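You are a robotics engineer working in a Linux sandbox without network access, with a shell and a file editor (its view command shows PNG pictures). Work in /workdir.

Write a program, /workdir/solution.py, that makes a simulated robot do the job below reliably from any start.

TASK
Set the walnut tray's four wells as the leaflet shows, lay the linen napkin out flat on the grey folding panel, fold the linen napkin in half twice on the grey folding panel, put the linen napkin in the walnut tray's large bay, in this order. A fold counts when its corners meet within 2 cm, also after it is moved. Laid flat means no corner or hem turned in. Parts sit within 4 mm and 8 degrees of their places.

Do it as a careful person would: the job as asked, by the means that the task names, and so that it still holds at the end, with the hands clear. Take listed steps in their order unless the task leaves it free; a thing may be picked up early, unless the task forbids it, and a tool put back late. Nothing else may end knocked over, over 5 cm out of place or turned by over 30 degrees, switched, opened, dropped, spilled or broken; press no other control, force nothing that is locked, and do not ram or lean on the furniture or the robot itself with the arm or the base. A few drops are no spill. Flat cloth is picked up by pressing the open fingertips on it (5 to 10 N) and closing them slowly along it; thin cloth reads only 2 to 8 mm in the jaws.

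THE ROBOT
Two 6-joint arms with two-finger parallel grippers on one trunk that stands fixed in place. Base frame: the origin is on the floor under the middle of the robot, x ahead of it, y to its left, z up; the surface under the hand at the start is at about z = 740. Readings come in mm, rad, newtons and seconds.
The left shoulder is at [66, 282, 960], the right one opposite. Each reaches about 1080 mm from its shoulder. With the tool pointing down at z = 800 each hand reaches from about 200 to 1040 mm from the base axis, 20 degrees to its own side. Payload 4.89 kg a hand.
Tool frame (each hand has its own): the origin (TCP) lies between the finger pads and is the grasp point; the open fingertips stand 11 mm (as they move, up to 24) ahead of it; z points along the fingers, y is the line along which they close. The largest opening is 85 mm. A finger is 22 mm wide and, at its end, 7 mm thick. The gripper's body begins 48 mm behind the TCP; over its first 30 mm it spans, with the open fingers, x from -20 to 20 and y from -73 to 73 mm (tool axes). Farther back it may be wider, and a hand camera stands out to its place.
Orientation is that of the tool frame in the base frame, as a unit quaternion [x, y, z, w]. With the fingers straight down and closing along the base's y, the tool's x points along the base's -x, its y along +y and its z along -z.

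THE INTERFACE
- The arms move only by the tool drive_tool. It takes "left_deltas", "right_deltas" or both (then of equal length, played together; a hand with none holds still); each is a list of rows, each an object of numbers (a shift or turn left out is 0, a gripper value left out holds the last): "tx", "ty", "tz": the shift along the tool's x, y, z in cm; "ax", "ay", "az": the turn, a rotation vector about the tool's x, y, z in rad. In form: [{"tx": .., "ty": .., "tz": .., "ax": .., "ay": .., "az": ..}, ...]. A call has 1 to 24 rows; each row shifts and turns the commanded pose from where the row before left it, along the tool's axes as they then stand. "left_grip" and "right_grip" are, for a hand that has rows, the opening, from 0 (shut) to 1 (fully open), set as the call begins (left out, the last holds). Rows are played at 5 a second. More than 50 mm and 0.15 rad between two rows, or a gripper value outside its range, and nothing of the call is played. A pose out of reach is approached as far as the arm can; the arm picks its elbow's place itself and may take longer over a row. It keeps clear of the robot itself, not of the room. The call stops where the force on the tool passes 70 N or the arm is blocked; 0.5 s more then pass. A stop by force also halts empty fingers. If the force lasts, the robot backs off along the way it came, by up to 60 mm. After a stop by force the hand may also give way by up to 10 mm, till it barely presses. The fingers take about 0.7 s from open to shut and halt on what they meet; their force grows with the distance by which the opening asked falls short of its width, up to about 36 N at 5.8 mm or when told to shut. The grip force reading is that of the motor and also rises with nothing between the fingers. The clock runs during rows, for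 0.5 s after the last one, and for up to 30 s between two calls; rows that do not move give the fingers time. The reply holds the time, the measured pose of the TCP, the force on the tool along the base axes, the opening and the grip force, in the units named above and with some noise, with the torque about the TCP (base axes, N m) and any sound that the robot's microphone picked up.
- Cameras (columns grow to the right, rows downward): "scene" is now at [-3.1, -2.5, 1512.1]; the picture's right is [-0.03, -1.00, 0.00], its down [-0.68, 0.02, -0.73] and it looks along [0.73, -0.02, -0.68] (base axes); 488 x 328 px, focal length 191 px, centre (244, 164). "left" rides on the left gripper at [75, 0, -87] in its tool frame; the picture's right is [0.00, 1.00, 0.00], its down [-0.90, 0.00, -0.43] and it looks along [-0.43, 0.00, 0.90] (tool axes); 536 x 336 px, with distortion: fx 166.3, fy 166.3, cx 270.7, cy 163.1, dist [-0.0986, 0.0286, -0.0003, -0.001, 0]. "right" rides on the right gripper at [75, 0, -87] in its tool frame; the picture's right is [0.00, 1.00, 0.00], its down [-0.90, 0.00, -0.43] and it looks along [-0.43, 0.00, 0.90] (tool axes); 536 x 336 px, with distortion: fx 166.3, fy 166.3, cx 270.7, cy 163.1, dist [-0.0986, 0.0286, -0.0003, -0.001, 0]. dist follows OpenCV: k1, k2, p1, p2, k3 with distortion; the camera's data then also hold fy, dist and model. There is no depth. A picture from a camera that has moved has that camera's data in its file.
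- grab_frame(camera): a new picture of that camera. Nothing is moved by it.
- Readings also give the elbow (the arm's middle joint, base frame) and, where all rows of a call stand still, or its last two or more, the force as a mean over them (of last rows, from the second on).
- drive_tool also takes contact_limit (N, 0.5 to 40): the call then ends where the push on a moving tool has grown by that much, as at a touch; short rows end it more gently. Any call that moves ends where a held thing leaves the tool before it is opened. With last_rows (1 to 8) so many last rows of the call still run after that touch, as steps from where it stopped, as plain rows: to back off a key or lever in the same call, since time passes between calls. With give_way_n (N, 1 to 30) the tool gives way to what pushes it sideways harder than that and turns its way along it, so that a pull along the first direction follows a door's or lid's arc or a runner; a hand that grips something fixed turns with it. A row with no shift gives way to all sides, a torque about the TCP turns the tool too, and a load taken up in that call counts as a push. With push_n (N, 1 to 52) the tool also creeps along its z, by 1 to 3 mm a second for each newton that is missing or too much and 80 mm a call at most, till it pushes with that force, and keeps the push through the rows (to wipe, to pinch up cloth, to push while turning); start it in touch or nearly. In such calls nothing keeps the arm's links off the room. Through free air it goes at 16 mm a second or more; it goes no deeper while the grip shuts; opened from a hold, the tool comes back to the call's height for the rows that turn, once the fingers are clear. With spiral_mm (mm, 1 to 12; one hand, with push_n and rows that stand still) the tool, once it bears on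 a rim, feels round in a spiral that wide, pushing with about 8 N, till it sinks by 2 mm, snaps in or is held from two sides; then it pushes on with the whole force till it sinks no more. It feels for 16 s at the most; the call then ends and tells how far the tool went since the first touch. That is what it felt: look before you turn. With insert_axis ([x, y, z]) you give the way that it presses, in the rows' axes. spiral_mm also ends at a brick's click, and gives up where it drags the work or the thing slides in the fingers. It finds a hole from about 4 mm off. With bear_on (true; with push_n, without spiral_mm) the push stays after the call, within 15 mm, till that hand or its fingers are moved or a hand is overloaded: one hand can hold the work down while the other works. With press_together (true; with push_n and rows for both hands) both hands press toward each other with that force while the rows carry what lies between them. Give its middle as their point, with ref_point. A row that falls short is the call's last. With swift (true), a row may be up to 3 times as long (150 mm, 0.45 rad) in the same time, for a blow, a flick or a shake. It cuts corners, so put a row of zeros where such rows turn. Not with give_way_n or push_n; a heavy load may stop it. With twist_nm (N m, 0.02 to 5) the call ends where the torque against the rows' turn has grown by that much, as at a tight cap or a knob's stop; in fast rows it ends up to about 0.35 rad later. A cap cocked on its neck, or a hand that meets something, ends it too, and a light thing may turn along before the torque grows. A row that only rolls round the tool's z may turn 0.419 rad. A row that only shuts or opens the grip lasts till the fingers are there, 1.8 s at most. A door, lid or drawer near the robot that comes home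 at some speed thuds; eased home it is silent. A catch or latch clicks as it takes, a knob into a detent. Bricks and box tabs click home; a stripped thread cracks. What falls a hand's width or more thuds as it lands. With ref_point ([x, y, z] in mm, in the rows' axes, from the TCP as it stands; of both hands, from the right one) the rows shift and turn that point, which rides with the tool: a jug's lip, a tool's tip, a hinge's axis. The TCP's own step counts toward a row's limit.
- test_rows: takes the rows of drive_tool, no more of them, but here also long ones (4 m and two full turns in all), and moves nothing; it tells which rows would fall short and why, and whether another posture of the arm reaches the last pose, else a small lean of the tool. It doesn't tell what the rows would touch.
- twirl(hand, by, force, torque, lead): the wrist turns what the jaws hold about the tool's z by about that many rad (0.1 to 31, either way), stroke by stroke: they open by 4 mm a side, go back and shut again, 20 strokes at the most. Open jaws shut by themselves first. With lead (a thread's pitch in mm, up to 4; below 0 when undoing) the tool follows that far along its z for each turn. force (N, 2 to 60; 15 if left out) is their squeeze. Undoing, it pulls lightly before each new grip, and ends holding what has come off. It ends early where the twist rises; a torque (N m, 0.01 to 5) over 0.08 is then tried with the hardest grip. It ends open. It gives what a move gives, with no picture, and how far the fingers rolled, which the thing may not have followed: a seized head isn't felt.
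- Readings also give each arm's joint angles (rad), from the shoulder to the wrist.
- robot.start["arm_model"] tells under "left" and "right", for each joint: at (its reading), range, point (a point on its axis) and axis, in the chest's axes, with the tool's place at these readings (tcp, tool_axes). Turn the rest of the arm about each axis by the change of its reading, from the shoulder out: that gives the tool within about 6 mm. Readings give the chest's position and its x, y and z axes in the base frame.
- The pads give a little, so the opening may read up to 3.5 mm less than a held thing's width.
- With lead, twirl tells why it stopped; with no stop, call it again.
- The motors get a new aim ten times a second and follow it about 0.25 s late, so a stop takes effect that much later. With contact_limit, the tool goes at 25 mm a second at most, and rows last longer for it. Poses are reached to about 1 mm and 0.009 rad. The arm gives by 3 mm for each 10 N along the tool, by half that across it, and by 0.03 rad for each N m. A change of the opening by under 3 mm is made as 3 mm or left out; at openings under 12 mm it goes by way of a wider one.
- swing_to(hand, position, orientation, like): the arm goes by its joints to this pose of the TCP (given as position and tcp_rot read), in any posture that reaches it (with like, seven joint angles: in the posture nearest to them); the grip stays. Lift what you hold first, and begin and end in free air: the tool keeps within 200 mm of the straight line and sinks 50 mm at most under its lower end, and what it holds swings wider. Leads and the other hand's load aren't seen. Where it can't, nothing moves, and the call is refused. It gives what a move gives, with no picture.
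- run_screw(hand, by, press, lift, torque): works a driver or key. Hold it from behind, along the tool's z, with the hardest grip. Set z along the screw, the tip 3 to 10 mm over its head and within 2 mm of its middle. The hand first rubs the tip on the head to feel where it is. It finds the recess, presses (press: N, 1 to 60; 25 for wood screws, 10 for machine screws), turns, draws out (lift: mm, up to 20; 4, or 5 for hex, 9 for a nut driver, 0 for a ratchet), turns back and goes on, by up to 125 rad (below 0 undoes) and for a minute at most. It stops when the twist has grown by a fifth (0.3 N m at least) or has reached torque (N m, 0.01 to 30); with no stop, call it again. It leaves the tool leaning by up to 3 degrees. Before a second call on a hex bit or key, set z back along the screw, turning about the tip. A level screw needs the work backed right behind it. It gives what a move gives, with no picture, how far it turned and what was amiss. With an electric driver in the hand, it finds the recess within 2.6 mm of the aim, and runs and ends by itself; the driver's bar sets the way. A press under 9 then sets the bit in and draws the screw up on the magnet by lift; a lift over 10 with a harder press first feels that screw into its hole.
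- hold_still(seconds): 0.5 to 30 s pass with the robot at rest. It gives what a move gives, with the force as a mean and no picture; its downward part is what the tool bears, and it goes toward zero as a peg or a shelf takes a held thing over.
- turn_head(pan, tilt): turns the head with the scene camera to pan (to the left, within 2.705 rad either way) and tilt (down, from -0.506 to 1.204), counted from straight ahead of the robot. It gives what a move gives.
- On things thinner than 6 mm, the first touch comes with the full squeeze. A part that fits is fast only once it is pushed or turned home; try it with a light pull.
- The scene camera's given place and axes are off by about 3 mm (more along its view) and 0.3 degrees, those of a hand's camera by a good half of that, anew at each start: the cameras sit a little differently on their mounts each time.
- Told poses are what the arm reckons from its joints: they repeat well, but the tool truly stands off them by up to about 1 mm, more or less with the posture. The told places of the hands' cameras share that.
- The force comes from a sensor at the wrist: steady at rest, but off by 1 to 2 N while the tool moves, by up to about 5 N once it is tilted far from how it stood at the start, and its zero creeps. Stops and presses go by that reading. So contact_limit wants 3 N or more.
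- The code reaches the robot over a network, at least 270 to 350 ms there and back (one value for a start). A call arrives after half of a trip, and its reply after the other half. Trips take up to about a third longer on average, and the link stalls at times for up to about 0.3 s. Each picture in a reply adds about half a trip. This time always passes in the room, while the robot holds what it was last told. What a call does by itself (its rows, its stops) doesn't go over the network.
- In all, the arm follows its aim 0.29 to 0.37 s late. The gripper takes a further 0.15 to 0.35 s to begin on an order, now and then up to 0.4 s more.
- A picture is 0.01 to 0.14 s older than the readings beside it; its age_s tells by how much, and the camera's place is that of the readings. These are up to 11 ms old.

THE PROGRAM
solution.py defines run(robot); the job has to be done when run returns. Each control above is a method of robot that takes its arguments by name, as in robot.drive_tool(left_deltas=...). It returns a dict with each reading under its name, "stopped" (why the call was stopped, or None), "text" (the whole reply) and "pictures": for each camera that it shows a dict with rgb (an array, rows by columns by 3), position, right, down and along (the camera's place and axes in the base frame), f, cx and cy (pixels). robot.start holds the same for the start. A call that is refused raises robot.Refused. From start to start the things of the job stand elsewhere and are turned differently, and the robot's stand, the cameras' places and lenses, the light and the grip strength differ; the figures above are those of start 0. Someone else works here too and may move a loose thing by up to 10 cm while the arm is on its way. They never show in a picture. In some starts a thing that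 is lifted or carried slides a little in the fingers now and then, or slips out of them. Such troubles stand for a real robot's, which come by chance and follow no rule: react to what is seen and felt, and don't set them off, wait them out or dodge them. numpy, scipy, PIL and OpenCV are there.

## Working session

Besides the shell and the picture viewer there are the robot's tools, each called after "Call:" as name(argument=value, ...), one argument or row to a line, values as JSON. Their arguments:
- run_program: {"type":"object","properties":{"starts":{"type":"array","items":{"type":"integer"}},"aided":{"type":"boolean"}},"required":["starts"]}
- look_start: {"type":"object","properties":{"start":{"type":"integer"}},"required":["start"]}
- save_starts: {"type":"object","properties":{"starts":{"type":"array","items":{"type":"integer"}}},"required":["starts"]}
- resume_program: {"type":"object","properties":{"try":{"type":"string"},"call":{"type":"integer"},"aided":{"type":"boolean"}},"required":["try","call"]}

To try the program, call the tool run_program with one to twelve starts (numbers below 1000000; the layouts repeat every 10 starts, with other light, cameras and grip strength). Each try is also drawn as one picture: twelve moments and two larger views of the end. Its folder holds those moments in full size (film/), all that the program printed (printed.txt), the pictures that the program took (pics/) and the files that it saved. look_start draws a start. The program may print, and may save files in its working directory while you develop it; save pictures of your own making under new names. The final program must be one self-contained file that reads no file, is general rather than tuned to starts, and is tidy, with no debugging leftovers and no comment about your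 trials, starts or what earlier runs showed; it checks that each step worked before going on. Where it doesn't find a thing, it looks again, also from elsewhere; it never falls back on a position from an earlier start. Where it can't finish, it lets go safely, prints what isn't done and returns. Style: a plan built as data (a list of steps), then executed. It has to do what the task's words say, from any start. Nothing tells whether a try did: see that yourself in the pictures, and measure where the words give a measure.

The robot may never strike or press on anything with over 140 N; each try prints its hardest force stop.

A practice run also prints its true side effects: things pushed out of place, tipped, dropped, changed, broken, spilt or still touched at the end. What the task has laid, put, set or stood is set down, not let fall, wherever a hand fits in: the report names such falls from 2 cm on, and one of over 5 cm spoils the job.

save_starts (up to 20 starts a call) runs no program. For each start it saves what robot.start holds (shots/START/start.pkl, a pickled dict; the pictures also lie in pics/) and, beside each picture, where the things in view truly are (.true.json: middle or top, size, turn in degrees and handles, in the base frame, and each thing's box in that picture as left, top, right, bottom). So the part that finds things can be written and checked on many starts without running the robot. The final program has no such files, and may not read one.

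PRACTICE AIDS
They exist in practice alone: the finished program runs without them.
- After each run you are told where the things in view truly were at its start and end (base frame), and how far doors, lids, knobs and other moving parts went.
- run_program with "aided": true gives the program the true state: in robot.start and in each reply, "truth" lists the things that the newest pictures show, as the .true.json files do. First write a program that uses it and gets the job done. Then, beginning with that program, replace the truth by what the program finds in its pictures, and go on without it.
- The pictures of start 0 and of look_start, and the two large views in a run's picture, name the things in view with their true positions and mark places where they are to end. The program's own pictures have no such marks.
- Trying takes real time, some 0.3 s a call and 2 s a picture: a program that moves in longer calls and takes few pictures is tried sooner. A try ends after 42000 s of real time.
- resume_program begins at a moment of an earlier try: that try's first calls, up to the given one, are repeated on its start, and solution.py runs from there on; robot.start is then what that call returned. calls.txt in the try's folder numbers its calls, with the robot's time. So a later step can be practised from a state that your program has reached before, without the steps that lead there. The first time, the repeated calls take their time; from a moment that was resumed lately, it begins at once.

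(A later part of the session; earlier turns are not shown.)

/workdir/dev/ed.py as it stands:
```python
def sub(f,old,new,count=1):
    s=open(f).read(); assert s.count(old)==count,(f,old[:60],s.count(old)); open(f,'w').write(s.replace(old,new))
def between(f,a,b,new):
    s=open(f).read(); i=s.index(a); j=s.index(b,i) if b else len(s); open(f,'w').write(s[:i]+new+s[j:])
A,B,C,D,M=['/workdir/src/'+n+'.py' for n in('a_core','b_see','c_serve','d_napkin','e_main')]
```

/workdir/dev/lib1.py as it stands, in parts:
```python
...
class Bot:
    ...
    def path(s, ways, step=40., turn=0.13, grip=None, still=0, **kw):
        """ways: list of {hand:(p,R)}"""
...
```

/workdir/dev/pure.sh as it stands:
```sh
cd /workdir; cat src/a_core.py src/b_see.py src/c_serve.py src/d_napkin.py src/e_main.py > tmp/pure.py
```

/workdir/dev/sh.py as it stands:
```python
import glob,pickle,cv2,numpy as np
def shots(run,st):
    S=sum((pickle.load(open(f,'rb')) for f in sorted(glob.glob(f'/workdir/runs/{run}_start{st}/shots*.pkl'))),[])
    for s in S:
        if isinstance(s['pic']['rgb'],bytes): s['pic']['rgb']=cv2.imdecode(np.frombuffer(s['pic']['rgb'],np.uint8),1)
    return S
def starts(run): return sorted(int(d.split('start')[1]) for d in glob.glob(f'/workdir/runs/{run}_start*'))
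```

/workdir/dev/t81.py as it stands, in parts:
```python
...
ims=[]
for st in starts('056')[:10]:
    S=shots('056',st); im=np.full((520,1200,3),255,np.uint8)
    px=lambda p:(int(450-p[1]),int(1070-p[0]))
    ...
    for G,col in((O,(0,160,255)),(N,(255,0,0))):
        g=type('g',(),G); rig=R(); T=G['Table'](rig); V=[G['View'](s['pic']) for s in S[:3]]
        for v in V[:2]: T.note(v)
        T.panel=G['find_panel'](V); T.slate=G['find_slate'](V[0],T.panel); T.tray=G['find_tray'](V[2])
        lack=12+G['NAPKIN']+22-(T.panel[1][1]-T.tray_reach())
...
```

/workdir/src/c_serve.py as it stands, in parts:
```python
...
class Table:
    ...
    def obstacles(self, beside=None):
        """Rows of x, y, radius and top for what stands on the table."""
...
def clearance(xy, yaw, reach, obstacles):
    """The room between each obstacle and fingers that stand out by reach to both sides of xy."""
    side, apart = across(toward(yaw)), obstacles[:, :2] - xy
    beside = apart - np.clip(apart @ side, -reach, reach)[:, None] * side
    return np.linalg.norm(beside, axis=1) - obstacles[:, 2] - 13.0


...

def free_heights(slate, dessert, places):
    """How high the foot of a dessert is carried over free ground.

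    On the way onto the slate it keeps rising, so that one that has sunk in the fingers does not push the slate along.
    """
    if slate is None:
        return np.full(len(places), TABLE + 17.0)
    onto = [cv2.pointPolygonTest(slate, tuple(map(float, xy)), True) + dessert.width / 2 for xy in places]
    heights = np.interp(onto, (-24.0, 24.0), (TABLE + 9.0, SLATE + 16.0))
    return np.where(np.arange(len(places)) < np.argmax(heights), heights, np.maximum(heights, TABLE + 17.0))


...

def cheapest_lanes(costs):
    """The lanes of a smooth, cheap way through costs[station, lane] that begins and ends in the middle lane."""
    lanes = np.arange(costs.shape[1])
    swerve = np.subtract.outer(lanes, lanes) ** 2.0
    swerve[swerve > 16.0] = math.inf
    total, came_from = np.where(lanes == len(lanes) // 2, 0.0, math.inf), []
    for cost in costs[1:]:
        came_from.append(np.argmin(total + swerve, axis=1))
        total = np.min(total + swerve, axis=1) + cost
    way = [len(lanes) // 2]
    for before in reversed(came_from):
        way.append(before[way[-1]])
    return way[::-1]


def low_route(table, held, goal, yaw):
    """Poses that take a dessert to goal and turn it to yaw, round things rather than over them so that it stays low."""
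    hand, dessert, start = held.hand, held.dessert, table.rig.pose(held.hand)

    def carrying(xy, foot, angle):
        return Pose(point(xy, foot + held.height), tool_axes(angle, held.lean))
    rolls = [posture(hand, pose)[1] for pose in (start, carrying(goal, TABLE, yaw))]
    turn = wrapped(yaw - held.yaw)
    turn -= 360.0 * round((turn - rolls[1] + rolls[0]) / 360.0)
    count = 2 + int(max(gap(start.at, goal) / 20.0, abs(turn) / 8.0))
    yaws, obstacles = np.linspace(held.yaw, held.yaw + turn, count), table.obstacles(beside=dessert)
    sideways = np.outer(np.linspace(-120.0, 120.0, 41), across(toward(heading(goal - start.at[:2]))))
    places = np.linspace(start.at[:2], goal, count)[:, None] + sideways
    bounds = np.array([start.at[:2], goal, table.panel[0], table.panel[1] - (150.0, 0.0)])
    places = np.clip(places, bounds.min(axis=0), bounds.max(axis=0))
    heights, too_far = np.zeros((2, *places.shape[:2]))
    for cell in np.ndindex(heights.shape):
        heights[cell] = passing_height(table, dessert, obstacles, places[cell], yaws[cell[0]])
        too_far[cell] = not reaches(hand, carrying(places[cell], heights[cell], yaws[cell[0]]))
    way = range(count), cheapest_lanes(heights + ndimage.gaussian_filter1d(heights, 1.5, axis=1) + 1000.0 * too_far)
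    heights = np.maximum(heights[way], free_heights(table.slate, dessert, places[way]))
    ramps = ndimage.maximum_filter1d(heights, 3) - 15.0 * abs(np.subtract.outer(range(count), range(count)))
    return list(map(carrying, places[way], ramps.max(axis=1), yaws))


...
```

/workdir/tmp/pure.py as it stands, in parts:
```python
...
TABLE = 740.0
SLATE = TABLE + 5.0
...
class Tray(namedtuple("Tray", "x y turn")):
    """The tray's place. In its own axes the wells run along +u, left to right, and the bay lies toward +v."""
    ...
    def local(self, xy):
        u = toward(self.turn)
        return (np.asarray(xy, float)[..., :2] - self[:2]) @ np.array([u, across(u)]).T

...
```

View /workdir/tmp/a.png

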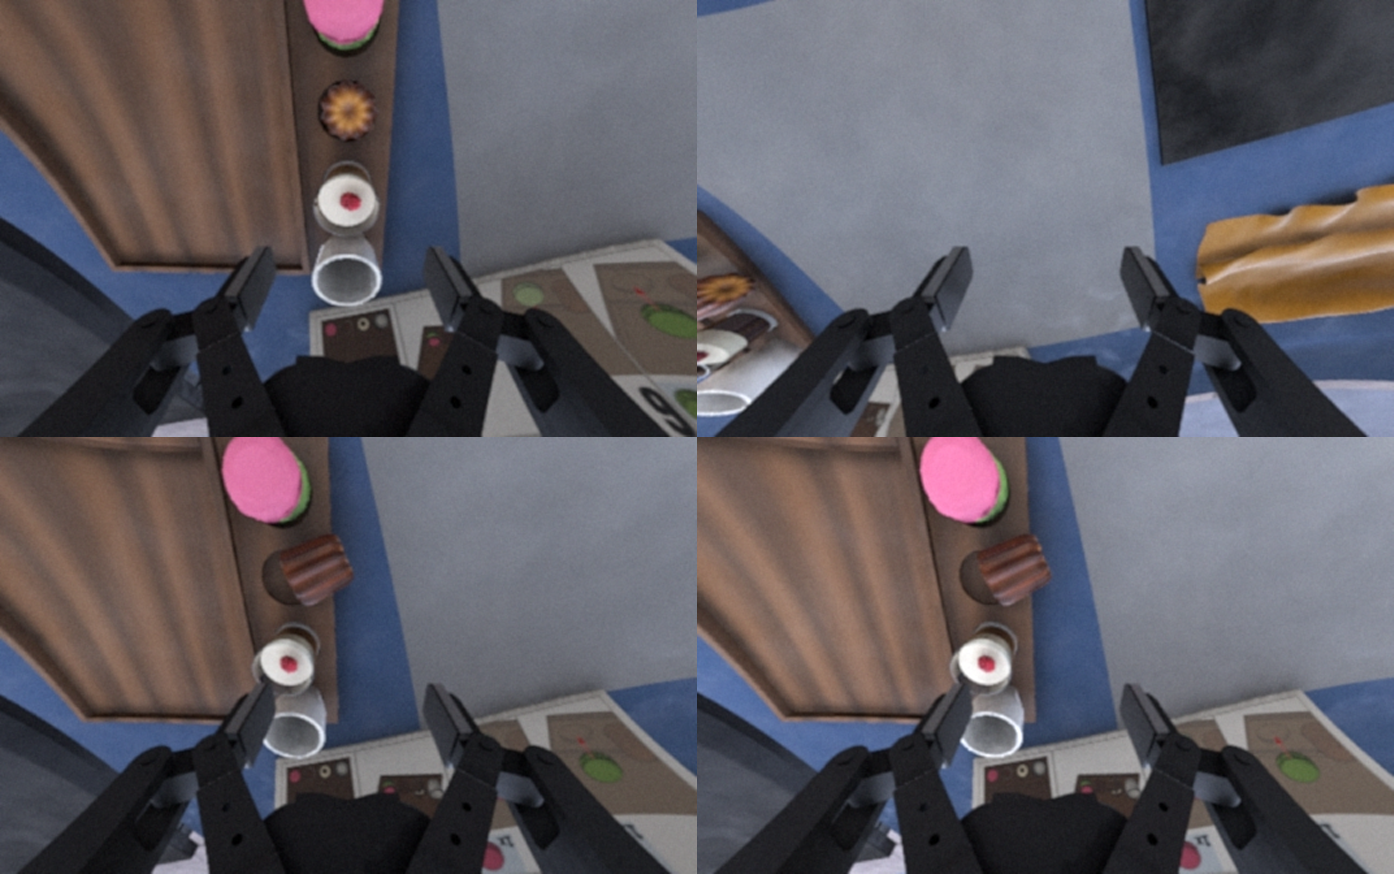

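```bash
cd /workdir && sed -i "s/for s in S\[:3\]\]/for s in S[:6]]/; s/T.panel=G\['find_panel'\](V)/T.panel=G['find_panel'](V[:2])/; s/T.tray=G\['find_tray'\](V\[2\])/T.tray=G['find_tray'](V[1])/; s/for st in starts('056')\[:10\]:/for run,st in [('056',s) for s in range(760,770)]+[('062',701),('062',781)]:/; s/shots('056',st)/shots(run,st)/" dev/t81.py && time python3 dev/t81.py | sed 's/ [a-z][a-z][LR]:0//g'
```

```text
760 raR:2 raR:5
760 raR:2 raR:5
761 raR:2 raR:5
761 raR:2 raR:5
762 esL:8 raR:2 raR:5
762 esL:6 raR:2 raR:5
763 moL:8 raR:2 raR:5
763 moL:6 raR:2 raR:5
764 esL:8 raR:2 raR:5
764 raR:2 raR:5
765 piL:2 raR:2 raR:5
765 piL:2 raR:2 raR:5
766 ? ?
766 ? ?
767 esL:12 raR:2 raR:5
767 raR:2 raR:5
768 raR:3 raR:5
768 raR:2 raR:5
769 flL:5 raR:2 raR:5
769 flL:3 raR:2 raR:5
701 esL:8 raR:2 raR:5
701 raR:2 raR:5
781 raR:2 raR:5
781 raR:2 raR:5
real	0m59.098s
user	0m57.725s
sys	0m2.063s
```

View /workdir/tmp/a.png

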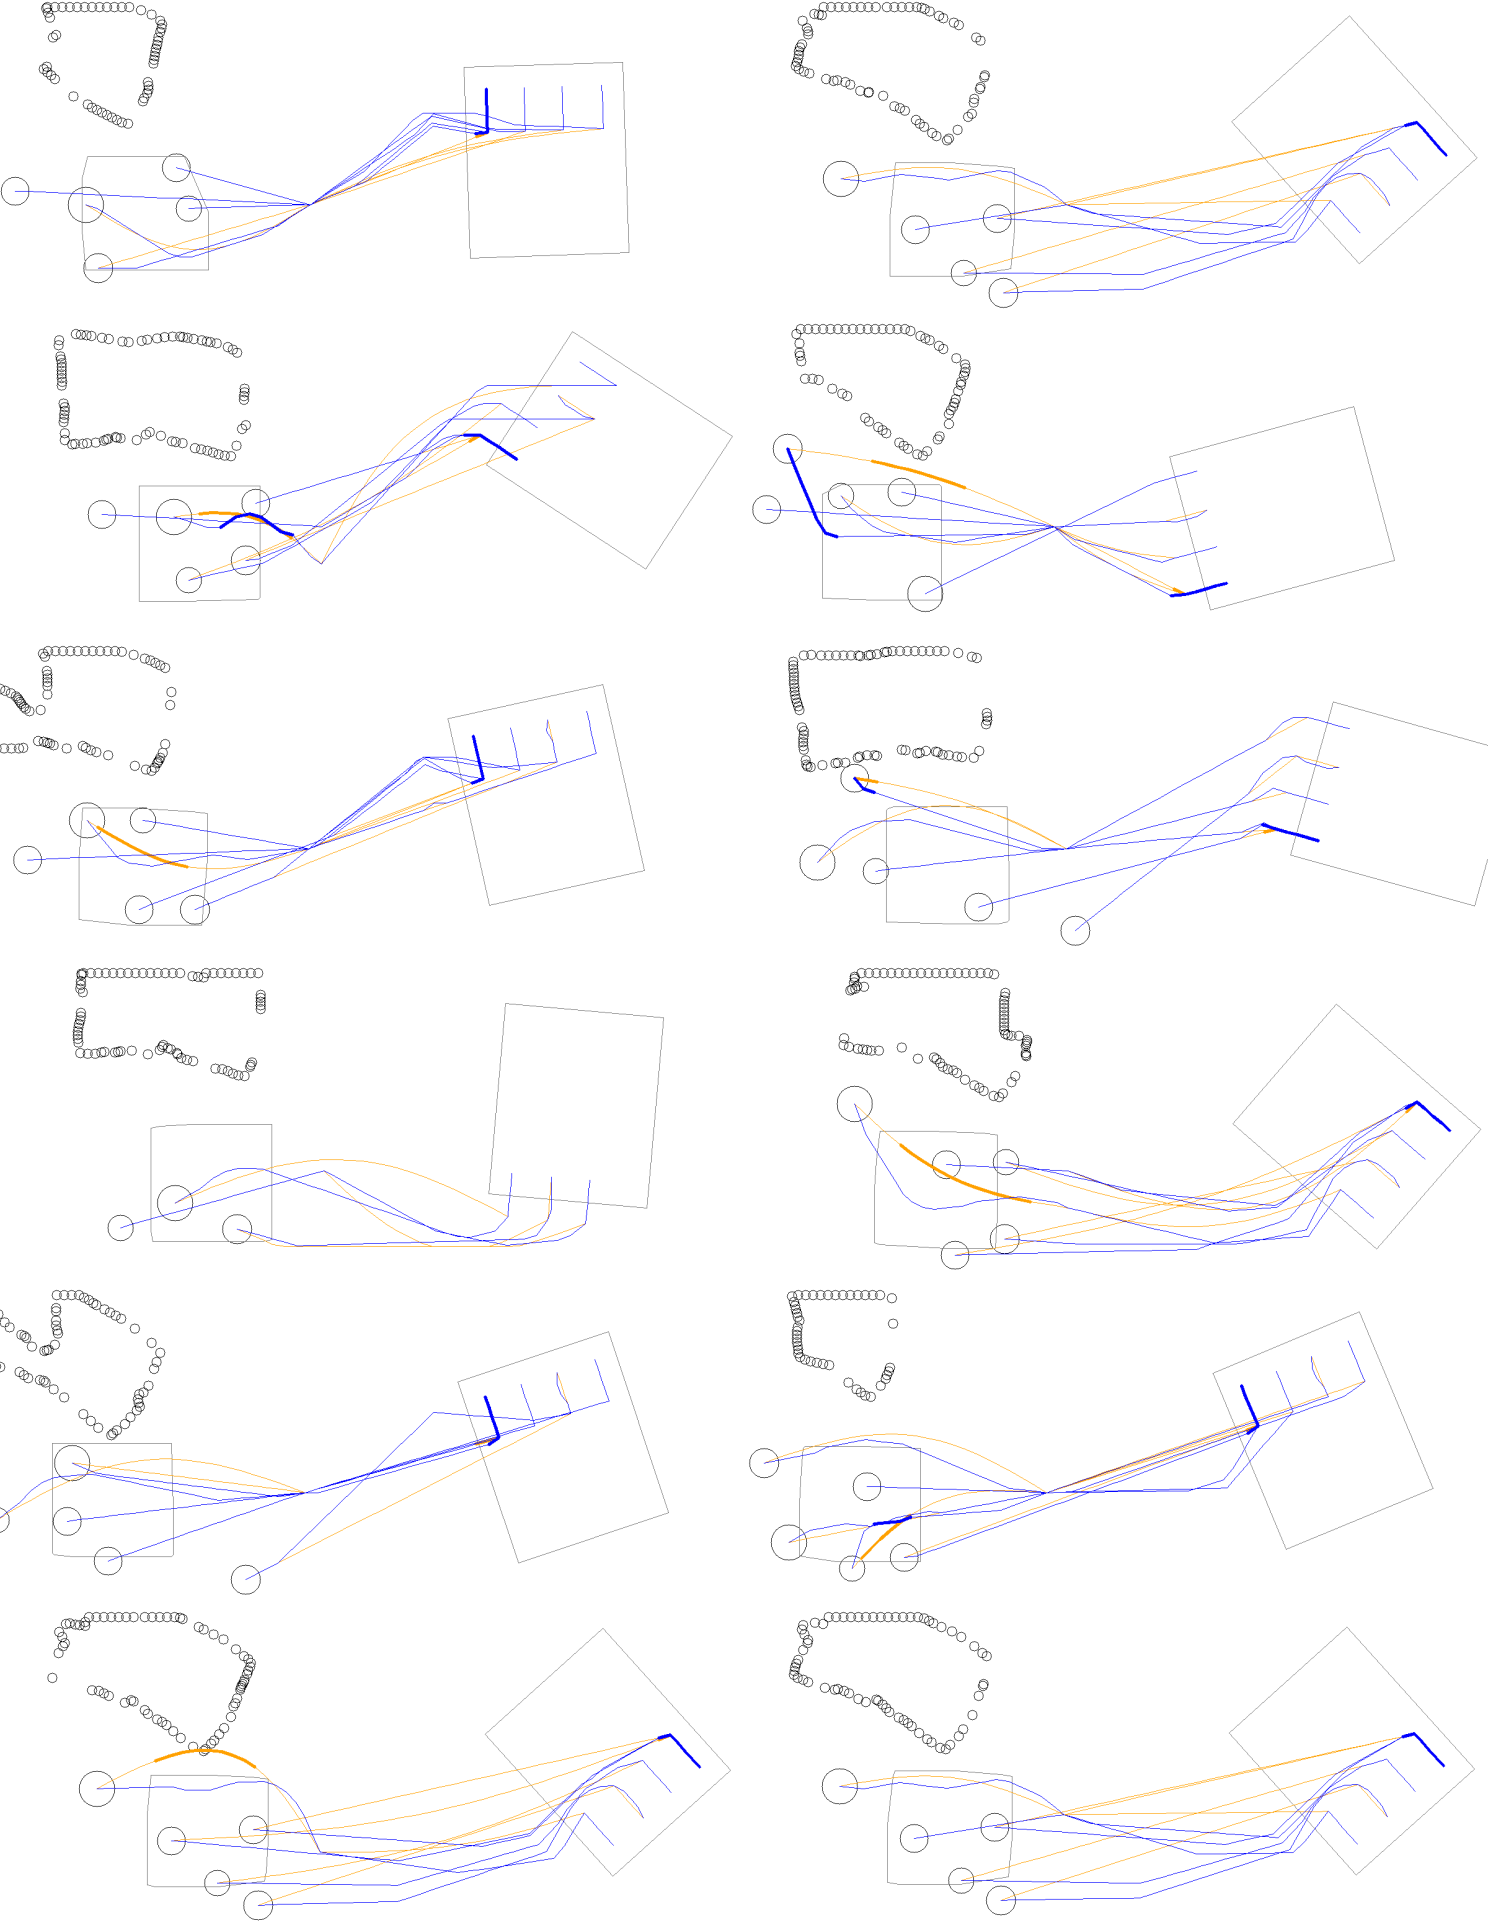

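```bash
cd /workdir && python3 - <<'E'
import sys; sys.path.insert(0,'dev')
from ed import *
between(C,'def free_heights(','def cheapest_lanes(','''def free_heights(table, dessert, places):
    """How high the foot of a dessert is carried along a route where nothing stands in its way.

    On the way onto the slate it keeps rising, so that one that has sunk in the fingers does not push the slate along.
    """
    heights = np.full(len(places), TABLE + 17.0)
    if table.slate is not None:
        onto = [cv2.pointPolygonTest(table.slate, tuple(map(float, xy)), True) + dessert.width / 2 for xy in places]
        rising = np.interp(onto, (-24.0, 24.0), (TABLE + 9.0, SLATE + 16.0))
        heights = np.where(np.arange(len(places)) < np.argmax(rising), rising, np.maximum(rising, heights))
    return np.where(np.all(abs(table.tray.local(places)) < Tray.HALF + 50.0, axis=1), Tray.RIM + 20.0, heights)


def passing_height(dessert, obstacles, xy, yaw):
    """How high the foot of a dessert has to be at xy for it and the fingers to clear the obstacles."""
    under_foot = np.linalg.norm(obstacles[:, :2] - xy, axis=1) < obstacles[:, 2] + dessert.width / 2 + 7.0
    under_fingers = clearance(xy, yaw, dessert.width / 2 + 12.0, obstacles) < 4.0
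    return max([TABLE, *obstacles[under_foot, 3] + 20.0, *obstacles[under_fingers, 3] + 9.0 - dessert.tips])


''')
sub(C,"passing_height(table, dessert, obstacles, places","passing_height(dessert, obstacles, places")
sub(C,"""    way = range(count), cheapest_lanes(heights + ndimage.gaussian_filter1d(heights, 1.5, axis=1) + 1000.0 * too_far)
    heights = np.maximum(heights[way], free_heights(table.slate, dessert, places[way]))
""","""    lifts = np.maximum(heights - (SLATE + 16.0), 0.0)
    costs = 2.0 * lifts + ndimage.gaussian_filter1d(lifts, 1.5, axis=1) + 1000.0 * too_far
    way = range(count), cheapest_lanes(costs)
    heights = np.maximum(heights[way], free_heights(table, dessert, places[way]))
""")
E
bash dev/pure.sh; sed -i "s/{sum(h>38 for h in z)}\"+/{sum(h>38 for h in z)}\"+(f'({max(z):.0f})' if max(z)>38 else '')+/" dev/t81.py; python3 dev/t81.py | sed 's/ [a-z][a-z][LR]:0//g'
```

```text
760 raR:2(50) raR:5(50)
760 raR:3(50)
761 raR:2(50) raR:5(50)
761 raR:3(50)
762 esL:8(50) raR:2(50) raR:5(50)
762 esL:4(50) raR:3(50)
763 moL:8(50) raR:2(50) raR:5(50)
763 moL:4(39) raR:4(50)
764 esL:8(68) raR:2(50) raR:5(50)
764 raR:3(50)
765 piL:2(45) raR:2(50) raR:5(50)
765 piL:2(45) raR:3(50)
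766 ? ?
766 ? ?
767 esL:12(68) raR:2(50) raR:5(50)
767 raR:3(50)
768 raR:3(50) raR:5(50)
768 raR:3(50)
769 flL:5(50) raR:2(50) raR:5(50)
769 raR:3(50)
701 esL:8(45) raR:2(50) raR:5(50)
701 raR:3(50)
781 raR:2(50) raR:5(50)
781 raR:3(50)
```

View /workdir/tmp/a.png

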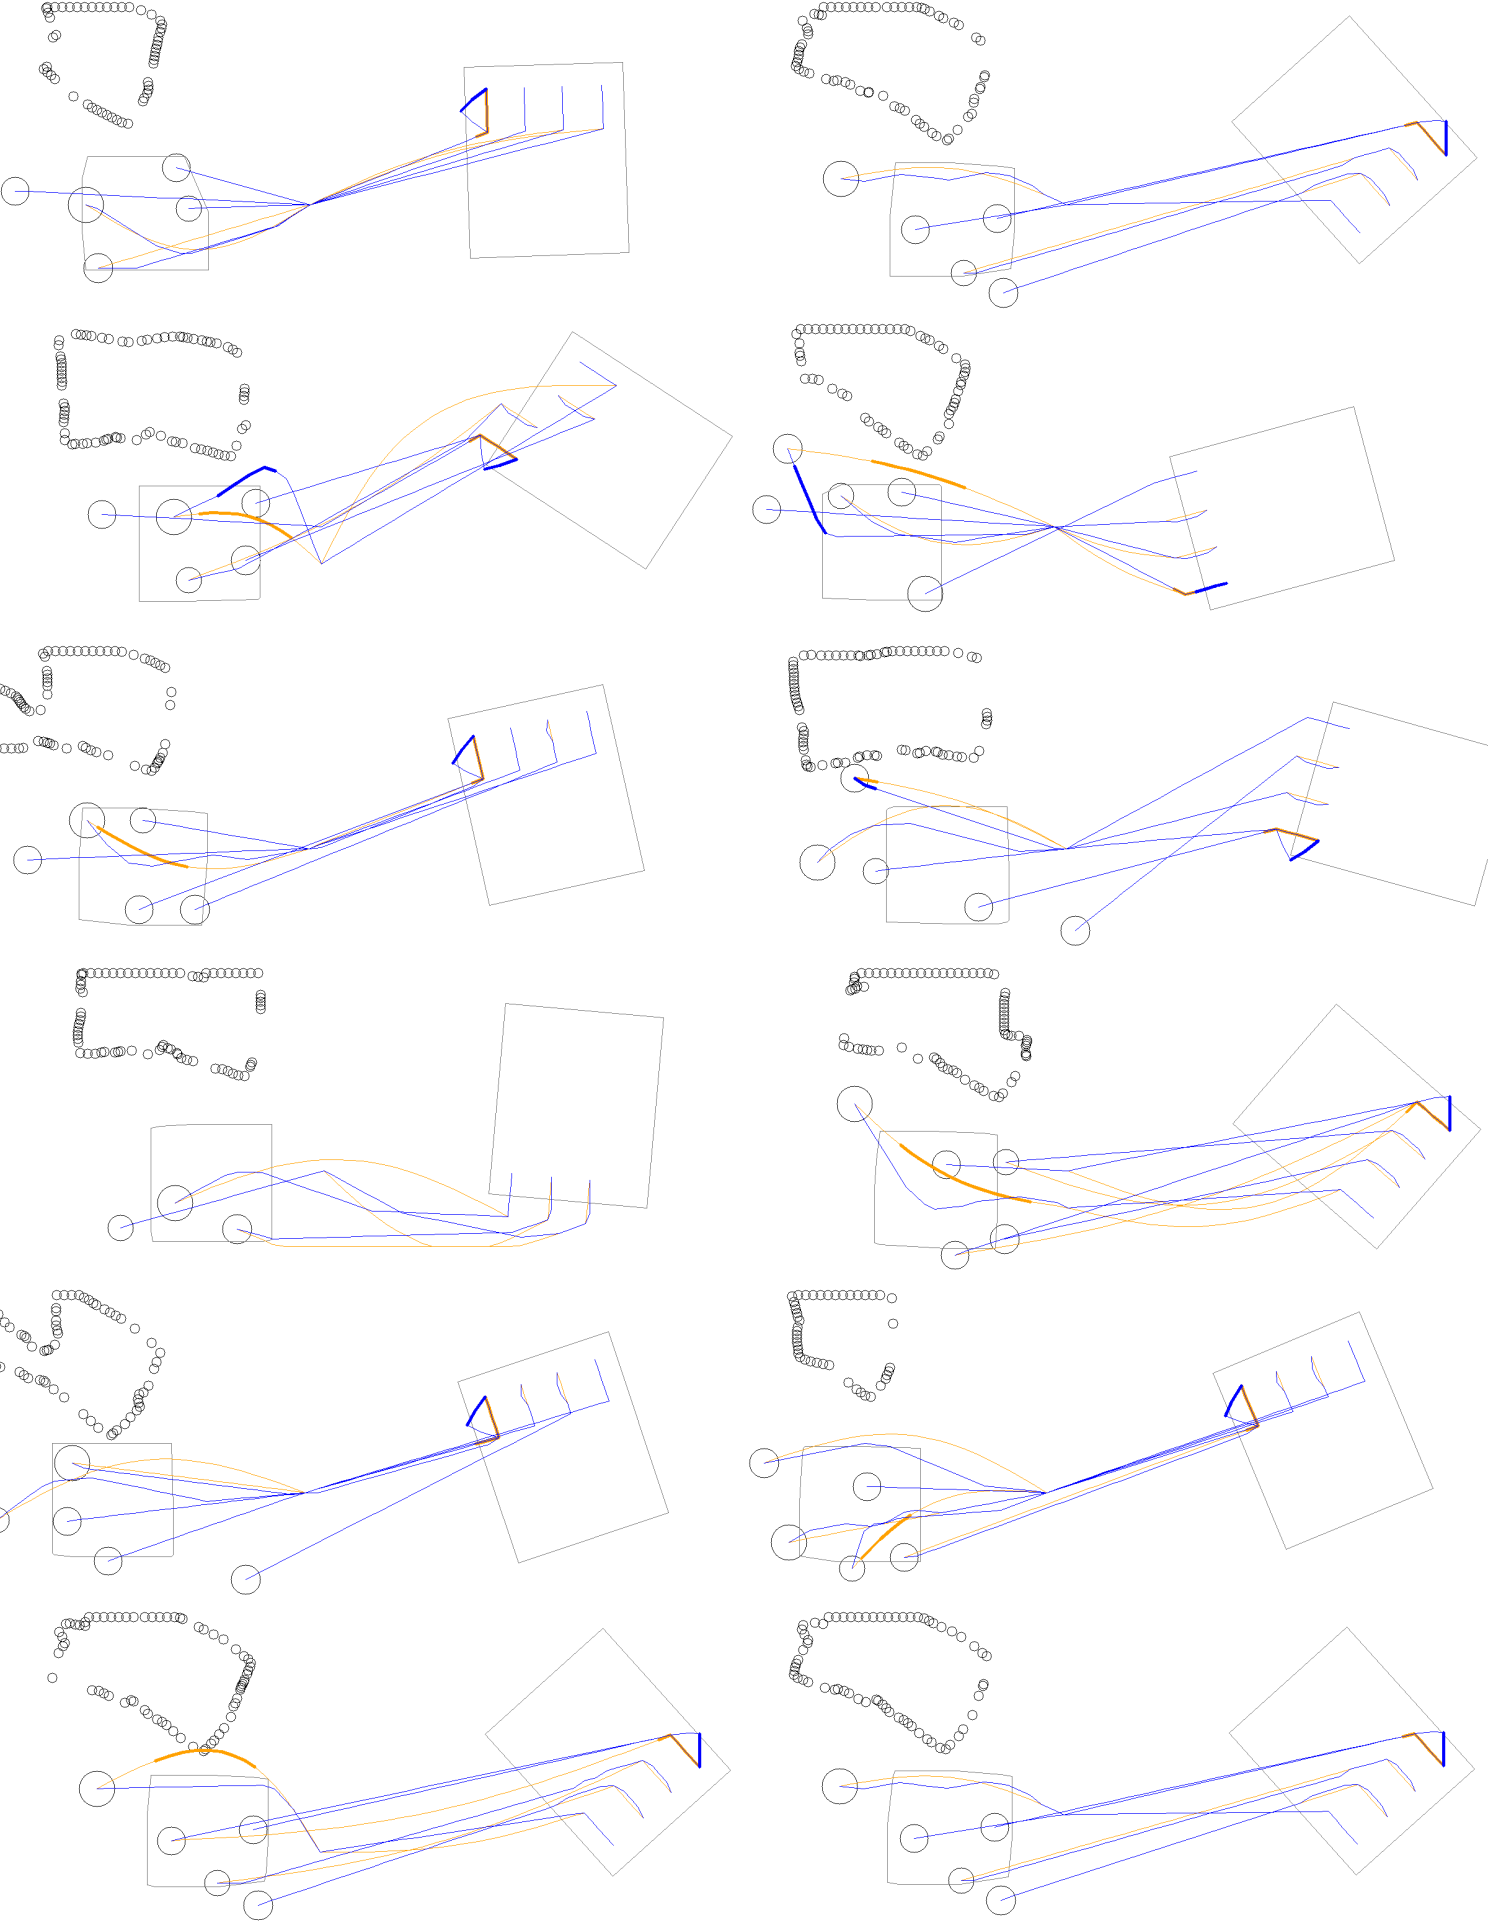

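```bash
cd /workdir && python3 - <<'E'
import sys; sys.path.insert(0,'dev')
from ed import *
sub(C,"lifts = np.maximum(heights - (SLATE + 16.0), 0.0)","lifts = np.maximum(heights - max(SLATE + 16.0, passing_height(dessert, obstacles, goal, yaw)), 0.0)")
E
bash dev/pure.sh; python3 dev/names.py; python3 dev/t81.py | sed 's/ [a-z][a-z][LR]:0//g' | awk 'NR%2==0' | tr '\n' ';'; cat src/d_napkin.py
```

```text
unused ['run'] ['run']
table missing set()
rig missing set()
long []
760 raR:4(50);761 raR:4(50);762 esL:4(50) raR:4(50);763 moL:4(39) raR:4(50);764 raR:4(50);765 piL:2(45) raR:4(50);766 ? ?;767 raR:4(50);768 raR:4(50);769 raR:4(50);701 raR:4(50);781 raR:4(50);

# ---------------------------------------------------------------- hands on cloth

def tip_pose(xy, height, axes):
    """The pose that has the shut fingertips over xy, their lowest edge that high above the table."""
    lowest = 11.0 * abs(axes[2, 0]) + 7.0 * abs(axes[2, 1])
    return advanced(Pose(point(xy, TABLE + height + lowest), axes), -finger_length(0.0))


def fingertips(rig, hand):
    return advanced(rig.pose(hand), finger_length(0.0)).at[:2]


def each(poses, change, *by):
    return {hand: change(pose, *by) for hand, pose in poses.items()}


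def least_lean(hand, places, axes, to, least=0):
    """The least lean toward the heading to with which the fingertips reach all places, each an (xy, height)."""
    for lean in range(least, 71):
        if all(reaches(hand, tip_pose(xy, height, tipped(axes, lean, to))) for xy, height in places):
            return lean
    raise Trouble("the napkin is out of reach")


def reaching(hand, xy, height, yaw, to=None):
    """The most upright pose with the fingertips over xy; unless told otherwise it leans away from the shoulder."""
    to = heading(xy - SHOULDER[hand][:2]) if to is None else to
    lean = least_lean(hand, [(xy, height), (xy, height + 40.0)], tool_axes(yaw), to)
    return tip_pose(xy, height, tipped(tool_axes(yaw), lean, to))


def press_on(rig, poses, opening, force):
    """Set the fingertips on the cloth and press. Gives the poses in which they were meant to touch."""
    poses = each(poses, advanced, finger_length(0.0) - finger_length(opening))
    rig.travel(each(poses, raised, 40.0), grip=opening, clear=845.0)
    rig.follow([each(poses, raised, 7.0)], step=11.0, contact_limit=12.0)
    rig.stay(poses, 6, push_n=force)
    return poses


def lift_off(rig, hands):
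    """Take pressing fingertips off the cloth. Shut ones part first, since cloth can catch between them."""
    if any(rig.opening(hand) < 5.0 for hand in hands):
        rig.follow([each(rig.poses(hands), raised, 5.0)])
        rig.stay(hands, 1, grip=16.0)
    rig.follow([each(rig.poses(hands), raised, 50.0)], step=20.0)


def pinch(rig, poses, opening, force):
    """Pinch up the cloth. Lets go again and gives False unless every hand has some."""
    press_on(rig, poses, opening, force)
    rig.stay(poses, 3, grip=0.0, push_n=force)
    rig.stay(poses, 1)
    if holds_cloth(rig, poses):
        return True
    release(rig, poses, 30.0)
    return False


def holds_cloth(rig, hands):
    return all(0.6 < rig.opening(hand) < 14.0 for hand in hands)


def lead(rig, stations, step, settle=0):
    """Lead held cloth through stations."""
    hands = list(stations[0])
    stop = rig.follow(stations, step=step, settle=settle, holds=lambda: holds_cloth(rig, hands))
    if stop or not holds_cloth(rig, hands):
        raise Trouble(stop or "the napkin slipped out of the fingers")


def release(rig, hands, opening, back=45.0):
    rig.stay(hands, 1, grip=opening)
    rig.follow([each(rig.poses(hands), advanced, -back)], step=15.0)


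def drag(rig, path, opening, force, step):
    """Press the left fingertips on the cloth and slide it along a path of (xy, yaw)."""
    rig.rest(RIGHT)
    poses = [reaching(LEFT, xy, 0.0, yaw) for xy, yaw in path]
    press_on(rig, {LEFT: poses[0]}, opening, force)
    sunk = rig.pose(LEFT).at[2] - poses[0].at[2]
    rig.move(LEFT, *(raised(pose, sunk) for pose in poses[1:]), step=step, push_n=force, settle=2)
    lift_off(rig, [LEFT])


def look_at_napkin(table, hand, xy, z, box, about=0.0, level=TABLE + 3.0):
    """The napkin as a hand's camera sees it from the height z over xy, or from a little farther back."""
    table.rig.rest(other(hand))
    for back in (0.0, 40.0):
        cloth = find_cloth(table.rig.look_down(hand, np.array(xy) - (back, 0.0), z + back), *box, level, about)
        if cloth is not None:
            table.napkin = cloth
            return cloth
    table.seek_napkin()
    return table.napkin


def look_at_panel(table, y):
    return look_at_napkin(table, RIGHT, (table.panel[0][0] + 80.0, y), 1110.0,
                          ((WORKTOP[0][0], y - 260.0), (WORKTOP[1][0], y + 260.0)))


# ---------------------------------------------------------------- laying the napkin out

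HELD_APART = 270.0

# The way of the held corners as (x from the panel's near edge, height): the far hem touches first and is drawn flat.
LAYING_PATH = ((372.0, 288.0), (280.0, 258.0), (220.0, 195.0), (135.0, 105.0), (82.0, 50.0), (52.0, 20.0),
               (38.0, 8.0), (26.0, 4.0))


def napkin_place(table):
    """Where the flat napkin's middle is to lie: clear of the tray, on the panel, between the arms."""
    (near, _), (_, left) = table.panel
    y = min(max(-75.0, table.tray_reach() + TRAY_MARGIN + NAPKIN / 2), left - PANEL_MARGIN - NAPKIN / 2)
    return np.array([near + NAPKIN / 2 + 8.0, y])


def look_at_near_hem(table):
    """The right and the left corner of the napkin's near hem."""
    if table.napkin is None:
        table.seek_napkin()
    for _ in range(3):
        low, high = table.napkin.outline.min(axis=0), table.napkin.outline.max(axis=0)
        x, y = low[0] - 10.0, (low[1] + high[1]) / 2
        box = (WORKTOP[0][0], y - 320.0), (1160.0, y + 320.0)
        corners = look_at_napkin(table, LEFT, (x, y), 1040.0, box).near_corners()
        if all(abs(corner.tip[1] - y) < 250.0 and corner.tip[0] > x - 90.0 for corner in corners):
            break
    return corners


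def draw_onto_panel(table, corner):
    """Slide the napkin by its near right corner: sideways onto the panel, then nearer. That straightens its hem.

    The fingers press close to the tip and turn with the cloth, so that the corner cannot rear up and fall over.
    """
    (near, _), (_, left) = table.panel
    start = corner.tip + 24.0 * corner.inward
    goal = np.array([min(start[0], near + 195.0), min(start[1] - 70.0, left - 120.0)])
    goal[1] = max(goal[1], table.tray_reach() + 60.0)
    places = [start, np.array([start[0], min(start[1], left + 5.0)]), goal]
    turn = np.clip(45.0 - heading(corner.inward), -35.0, 35.0) / max(gap(start, goal), 70.0)
    drag(table.rig, [(xy, -60.0 - turn * gap(xy, goal)) for xy in places], 0.0, 9.0, 15.0)
    table.napkin.outline += goal - start


def corner_hold(hand, corner):
    """The pose for pinching a near corner across the near hem."""
    yaw = heading(corner.inward) + (45.0 if hand == RIGHT else -45.0)
    return reaching(hand, corner.tip + 20.5 * corner.inward, 0.0, yaw)


def take_near_corners(table):
    for attempt in range(7):
        right, left = look_at_near_hem(table)
        straight = abs(gap(right.tip, left.tip) - NAPKIN) < 22.0
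        if right.tip[1] > table.panel[1][1] - 100.0 or not straight and attempt < 3:
            draw_onto_panel(table, right)
        elif pinch(table.rig, {LEFT: corner_hold(LEFT, left), RIGHT: corner_hold(RIGHT, right)}, 36.0, 7.0):
            return
    raise Trouble("the napkin's near corners cannot be taken")


def both_corners(xy, height, apart=HELD_APART, turn=0.0):
    half = toward(turn + 90.0) * apart / 2
    return {LEFT: reaching(LEFT, xy + half, height, turn - 90.0, turn),
            RIGHT: reaching(RIGHT, xy - half, height, turn + 90.0, turn)}


def spread(table):
    """Let the napkin hang out from its near corners and lay it down toward the robot."""
    rig, near, y = table.rig, table.panel[0][0], napkin_place(table)[1] + 8.0
    left, right = (fingertips(rig, hand) for hand in HANDS)
    halfway = both_corners((left + right) / 2 + (20.0, 0.0), 130.0, (gap(left, right) + HELD_APART) / 2,
                           (heading(left - right) - 90.0) / 2)
    lead(rig, [each(rig.poses(HANDS), raised, 20.0)], 12.0)
    lead(rig, [halfway, both_corners(np.array([near + 280.0, y]), 340.0)], 28.0, settle=8)
    lead(rig, [both_corners(np.array([near + 378.0, y]), 305.0)], 28.0, settle=8)
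    lead(rig, [both_corners(np.array([near + x, y]), height) for x, height in LAYING_PATH], 16.0)
    release(rig, HANDS, 36.0)


def press_corners(rig, cloth):
    """Press out the kinks that the pinches have left in the near corners."""
    _, right, left, _ = cloth.tips
    along = unit(left - right)
    inward, yaw = -12.0 * across(along), heading(along)
    press_on(rig, {LEFT: reaching(LEFT, left - 20.0 * along + inward, 0.0, yaw - 180.0),
                   RIGHT: reaching(RIGHT, right + 20.0 * along + inward, 0.0, yaw)}, 10.0, 12.0)
    lift_off(rig, HANDS)


def pull_square(rig, cloth, place):
    """Stretch the shorter diagonal, and with it bring the napkin straight onto its place."""
    ends, way = ([3, 1], -135.0) if cloth.skew() > 0.0 else ([2, 0], -45.0)
    left, right = cloth.tips[ends]
    along = unit(right - left)
    spreading = (1.5 + 0.46 * min(abs(cloth.skew()), 30.0)) * along + np.clip(175.0 * (toward(way) - along), -8.0, 8.0)
    shift = np.clip(place - cloth.middle, -12.0, 12.0)
    press_on(rig, {LEFT: reaching(LEFT, left + 45.0 * along, 0.0, -30.0),
                   RIGHT: reaching(RIGHT, right - 45.0 * along, 0.0, 60.0)}, 0.0, 12.0)
    rig.follow([{LEFT: shifted(rig.pose(LEFT), shift - spreading), RIGHT: shifted(rig.pose(RIGHT), shift + spreading)}],
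               step=2.0, push_n=12.0, settle=3)
    lift_off(rig, HANDS)


def lies_flat(cloth, slack=0.0):
    return cloth.sides().min() > NAPKIN - 20.0 - slack and cloth.bluntness().max() < 13.0 + slack


def lay_out(table):
    """Lay the napkin flat and square on the panel."""
    rig, place = table.rig, napkin_place(table)
    for _ in range(3):
        take_near_corners(table)
        spread(table)
        cloth = look_at_panel(table, place[1])
        if not lies_flat(cloth, slack=30.0):
            continue
        press_corners(rig, cloth)
        cloth = look_at_panel(table, place[1])
        for _ in range(2):
            if abs(cloth.skew()) > 7.0 or gap(cloth.middle, place) > 8.0:
                pull_square(rig, cloth, place)
                cloth = look_at_panel(table, place[1])
        if lies_flat(cloth):
            return
    raise Trouble("the napkin does not lie flat")


# ---------------------------------------------------------------- the first fold

# The way of the held crease as (y from where it is to lie, height): both halves touch first and are drawn flat.
FIRST_FOLD_PATH = ((-245.0, 145.0), (-135.0, 109.0), (-85.0, 60.0), (-35.0, 20.0), (-15.0, 4.0))
HANGING_HALF = 157.0


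def is_halved(cloth):
    right, near, left, far = cloth.sides()
    return max(near, far) < NAPKIN / 2 + 8.0 and max(right, left) < NAPKIN + 10.0 and cloth.bluntness().max() < 13.0


def fold_once(table):
    """Pinch both ends of the napkin's middle line, let the halves hang together and lay them down to the right."""
    rig, cloth = table.rig, table.napkin
    crease = min(max(-10.0, table.tray_reach() + 255.0), table.panel[1][1] - 20.0)
    path = [(crease - 260.0, HANGING_HALF)] + [(crease + y, height) for y, height in FIRST_FOLD_PATH]
    for _ in range(3):
        near, far = cloth.tips[[1, 2]].mean(axis=0), cloth.tips[[0, 3]].mean(axis=0)
        along = unit(far - near)
        starts = {LEFT: near + 15.0 * along, RIGHT: far - 5.0 * along}
        xs = {LEFT: table.panel[0][0] + 30.0, RIGHT: table.panel[0][0] + 30.0 + gap(*starts.values())}
        leans = {hand: least_lean(hand, [(starts[hand], HANGING_HALF)] + [((xs[hand], y), z) for y, z in path],
                                  tool_axes(0.0), 0.0, least) for hand, least in ((LEFT, 10), (RIGHT, 17))}
        holds = {hand: tip_pose(starts[hand], 0.0, tool_axes(heading(along), leans[hand])) for hand in HANDS}
        if pinch(rig, holds, 56.0, 9.0):
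            break
        cloth = look_at_panel(table, cloth.middle[1])
    else:
        raise Trouble("the napkin's middle line cannot be taken")
    stations = [{hand: tip_pose((xs[hand], y), height, tool_axes(0.0, leans[hand])) for hand in HANDS}
                for y, height in path]
    lead(rig, [each(holds, raised, 25.0), each(holds, raised, HANGING_HALF), stations[0]], 18.0, settle=6)
    lead(rig, stations[1:], 14.0)
    release(rig, HANDS, 30.0)
    if not is_halved(look_at_panel(table, crease - NAPKIN / 4)):
        raise Trouble("the corners of the first fold do not meet")


# ---------------------------------------------------------------- the second fold

# Layers are taken together by their faces where they stand out over the table's edge, too little to droop.
HEM_OVERHANG, CORNER_OVERHANG = 17.0, 33.0
SCOOP_LEAN, SCOOP_OPENING = 72.0, 60.0

# How the fingers shut there, as (x from the table's edge, height, opening). At the corners they come in low and draw
# back as they shut, so that the lower finger strokes a drooping one outward.
ON_HEM = ((-4.0, -1.5, 0.0),)
ON_CORNERS = ((10.0, -13.0, SCOOP_OPENING), (6.0, -1.5, 45.0), (1.0, -1.5, 30.0), (-3.0, -1.5, 15.0), (-6.0, -1.5, 0.0))

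# The way of the held hem as (x from the table's edge, height, lean).
SECOND_FOLD_PATH = ((0.0, 43.0, 60.0), (8.0, 110.0, 35.0), (5.0, 170.0, 10.0), (35.0, 140.0, -5.0),
                    (92.0, 85.0, -20.0))


def seek_edge(table):
    near = table.panel[0][0]
    table.rig.rest(LEFT)
    for y in (-90.0, -200.0, 20.0):
        table.edge = find_edge(table.rig.look_down(RIGHT, np.array([near, y]), 1020.0))
        if table.edge is not None and table.edge < near:
            return
    raise Trouble("the table's edge is not seen")


def look_at_overhang(table, y, depth=150.0, about=0.0):
    """The napkin's part that lies within that depth of the table's edge."""
    box = (table.edge - 70.0, y - 150.0), (table.edge + depth, y + 150.0)
    return look_at_napkin(table, RIGHT, (table.edge + 40.0, y), 1020.0, box, about, TABLE + 1.0)


def scoop(table, holds, shutting, most):
    """Come in from beyond the table's edge and shut the fingers on what stands out.

    holds(x, height, lean) gives the hands' poses; most is the widest opening that a clean hold reads.
    """
    rig = table.rig
    above, before = holds(table.edge - 39.0, 85.0, 45.0), holds(table.edge - 36.0, shutting[0][1], SCOOP_LEAN)
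    hands = list(above)
    rig.travel(above, grip=SCOOP_OPENING, clear=850.0)
    rig.follow([before])
    for x, height, opening in shutting:
        rig.follow([holds(table.edge + x, height, SCOOP_LEAN)], step=10.0, contact_limit=6.0)
        rig.stay(hands, 2, grip=opening)
    if holds_cloth(rig, hands) and rig.opening(RIGHT) < most:
        return True
    rig.stay(hands, 2, grip=SCOOP_OPENING)
    rig.follow([before, above], step=20.0)
    return False


def hem_over_edge(table, overhang):
    """Slide the once-folded napkin till its near hem stands out that far. Gives the hem's right and left end."""
    cloth = table.napkin
    for _ in range(5):
        _, right, left, _ = cloth.corners
        middle, inward = (right + left) / 2, -across(unit(left - right))
        if abs(table.edge - overhang - middle[0]) < 2.5 and abs(right[0] - left[0]) < 5.0:
            return right, left
        goal = np.array([table.edge - overhang + 74.0, middle[1]])
        drag(table.rig, [(middle + 74.0 * inward, heading(inward)), (goal, 0.0)], 70.0, 8.0, 7.0)
        cloth = look_at_overhang(table, middle[1])
    raise Trouble("the napkin cannot be slid to the table's edge")


def hem_holds(right, left):
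    """The poses of both hands on a hem between these y, leaning apart so that they have room side by side."""
    def holds(x, height, lean, aside=0.0):
        back = 2.0 * math.sin(math.radians(lean))
        return {LEFT: tip_pose((x - back, left - 18.0 + aside), height, tipped(tool_axes(-90.0, 22.0), lean, 0.0)),
                RIGHT: tip_pose((x, right + 16.0 + aside), height, tipped(tool_axes(90.0, 11.0), lean, 0.0))}
    return holds


def far_corner(table, expected):
    """The folded napkin's far right corner, seen past the fingers that hold its near hem."""
    cloth = find_cloth(table.rig.view(RIGHT), expected - (70.0, 40.0), expected + (50.0, 110.0))
    if cloth is None or gap(cloth.corners[0], expected) > 25.0:
        return expected
    return cloth.corners[0]


def is_quartered(cloth, slack=0.0):
    return cloth.sides().max() < NAPKIN / 2 + 14.0 + slack and cloth.bluntness().max() < 15.0 + slack


def look_at_pack(table, y):
    near = table.panel[0][0]
    return look_at_napkin(table, RIGHT, (near + 60.0, y), 1020.0, ((near - 80.0, y - 180.0), (near + 330.0, y + 180.0)),
                          level=TABLE + 6.0)


def fold_again(table):
    """Take the near hem by both layers and lay it over onto the far hem."""
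    rig = table.rig
    seek_edge(table)
    for overhang in (HEM_OVERHANG, HEM_OVERHANG - 3.0, HEM_OVERHANG + 2.0):
        right, left = hem_over_edge(table, overhang)
        holds = hem_holds(right[1], left[1])
        if scoop(table, holds, ON_HEM, 6.0):
            break
        look_at_overhang(table, (right[1] + left[1]) / 2)
    else:
        raise Trouble("the napkin's hem cannot be taken")
    lead(rig, [holds(table.edge + x, height, lean) for x, height, lean in SECOND_FOLD_PATH], 16.0, settle=2)
    far = far_corner(table, right + (NAPKIN - 92.0, 0.0))
    x, aside = far[0] - (table.edge - right[0]) - 2.0, far[1] - right[1]
    lead(rig, [holds(x - 17.0, 37.0, -29.0, aside), holds(x, 10.0, -31.0, aside)], 9.0)
    release(rig, HANDS, 16.0, back=25.0)
    if not is_quartered(look_at_pack(table, far[1] + NAPKIN / 4)):
        raise Trouble("the corners of the second fold do not meet")


# ---------------------------------------------------------------- into the bay

OVER_DESSERTS = 275.0

# The way of the held corners as (distance past the bay's middle, height over its floor, lean backward).
BAY_PATH = ((0.0, OVER_DESSERTS, 0.0), (-90.0, 220.0, 0.0), (-130.0, 204.0, 0.0), (-128.0, 190.0, 0.0),
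            (-46.0, 146.0, 0.0), (9.0, 92.0, 12.0), (56.0, 36.0, 36.0), (80.0, 11.0, 36.0))


def look_at_corners(table, y):
    """The folded napkin with its four corners toward the robot; these count as its first corner."""
    return look_at_overhang(table, y, 230.0, -135.0)


def corners_over_edge(table, overhang):
    """Turn and slide the folded napkin till its four corners stand out over the table's edge. Gives their place."""
    cloth = table.napkin
    y = min(cloth.middle[1], table.panel[1][1] - 125.0)
    for _ in range(5):
        corner = cloth.corners[0]
        turn = wrapped(180.0 - heading(corner - cloth.middle))
        if abs(table.edge - overhang - corner[0]) < 3.0 and abs(turn) < 8.0:
            return corner
        goal = np.array([table.edge - overhang + gap(corner, cloth.middle), y])
        aside = np.array([cloth.middle[0], y])
        stages = [(aside, -30.0 - turn), (goal + (overhang + 6.0, 0.0), -30.0)] if abs(turn) > 20.0 else []
        drag(table.rig, [(cloth.middle, -30.0 - turn), *stages, (goal, -30.0)], 60.0, 8.0, 7.0)
        cloth = look_at_corners(table, y)
    raise Trouble("the napkin cannot be slid to the table's edge")


def corner_holds(y):
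    return lambda x, height, lean: {RIGHT: tip_pose((x, y), height, tipped(tool_axes(-90.0), lean, 0.0))}


def along_diagonal(tray, way):
    """The poses for laying the napkin into the bay toward the heading way, and how far they lean just to reach."""
    middle, poses, leans = tray.place(np.add(Tray.BAY_MIDDLE, (0.0, 9.0))), [], []
    for past, height, lean in BAY_PATH:
        xy, height = middle + past * toward(way), height + Tray.FLOOR - TABLE
        axes, outward = tipped(tool_axes(way + 90.0), -lean, way), heading(xy - SHOULDER[RIGHT][:2])
        leans.append(least_lean(RIGHT, [(xy, height)], axes, outward))
        poses.append(tip_pose(xy, height, tipped(axes, leans[-1], outward)))
    return poses, max(leans)


def bay_path(tray):
    """The poses for laying the napkin into the bay along that diagonal on which it hangs straightest."""
    options = []
    for way in tray.turn + np.arange(45.0, 360.0, 90.0):
        with contextlib.suppress(Trouble):
            poses, lean = along_diagonal(tray, way)
            options.append((lean + 0.05 * abs(wrapped(way + 160.0)), poses))
    if not options:
        raise Trouble("the bay is out of reach")
    return min(options, key=lambda option: option[0])[1]


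def lies_in_bay(tray, cloth):
    return np.all(abs(tray.local(cloth.tips) - Tray.BAY_MIDDLE) < Tray.BAY_HALF)


def put_in_bay(table):
    """Take the folded napkin by its four corners and lay it into the tray."""
    rig = table.rig
    for overhang in (CORNER_OVERHANG, CORNER_OVERHANG - 4.0, CORNER_OVERHANG + 4.0):
        corner = corners_over_edge(table, overhang)
        holds = corner_holds(corner[1])
        if scoop(table, holds, ON_CORNERS, 7.0):
            break
        look_at_corners(table, corner[1])
    else:
        raise Trouble("the napkin's corners cannot be taken")
    lead(rig, [holds(table.edge + x, height, lean)
               for x, height, lean in ((0.0, 43.0, 60.0), (25.0, 110.0, 35.0), (70.0, OVER_DESSERTS + 7.0, 0.0))], 18.0)
    for _ in range(3):
        lead(rig, [{RIGHT: bay_path(table.tray)[0]}], 25.0, settle=4)
        view = rig.view(RIGHT)
        if table.tray.shows_in(view):
            break
        table.set_tray(table.tray.followed(view))
    lead(rig, [{RIGHT: pose} for pose in bay_path(table.tray)[1:]], 14.0)
    release(rig, [RIGHT], 18.0)
    bay = table.tray.place(Tray.BAY_MIDDLE)
    cloth = look_at_napkin(table, RIGHT, bay - (20.0, 0.0), 1040.0, (bay - 170.0, bay + 170.0), table.tray.turn,
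                           Tray.FLOOR + 6.0)
    if not (lies_in_bay(table.tray, cloth) and is_quartered(cloth, slack=10.0)):
        raise Trouble("the napkin does not lie folded in the bay")
```

```bash
cd /workdir && cp tmp/pure.py solution.py && python3 -c "import solution" && cp -r src tmp/src_063 && wc -l solution.py
```

```text
1663 solution.py
```

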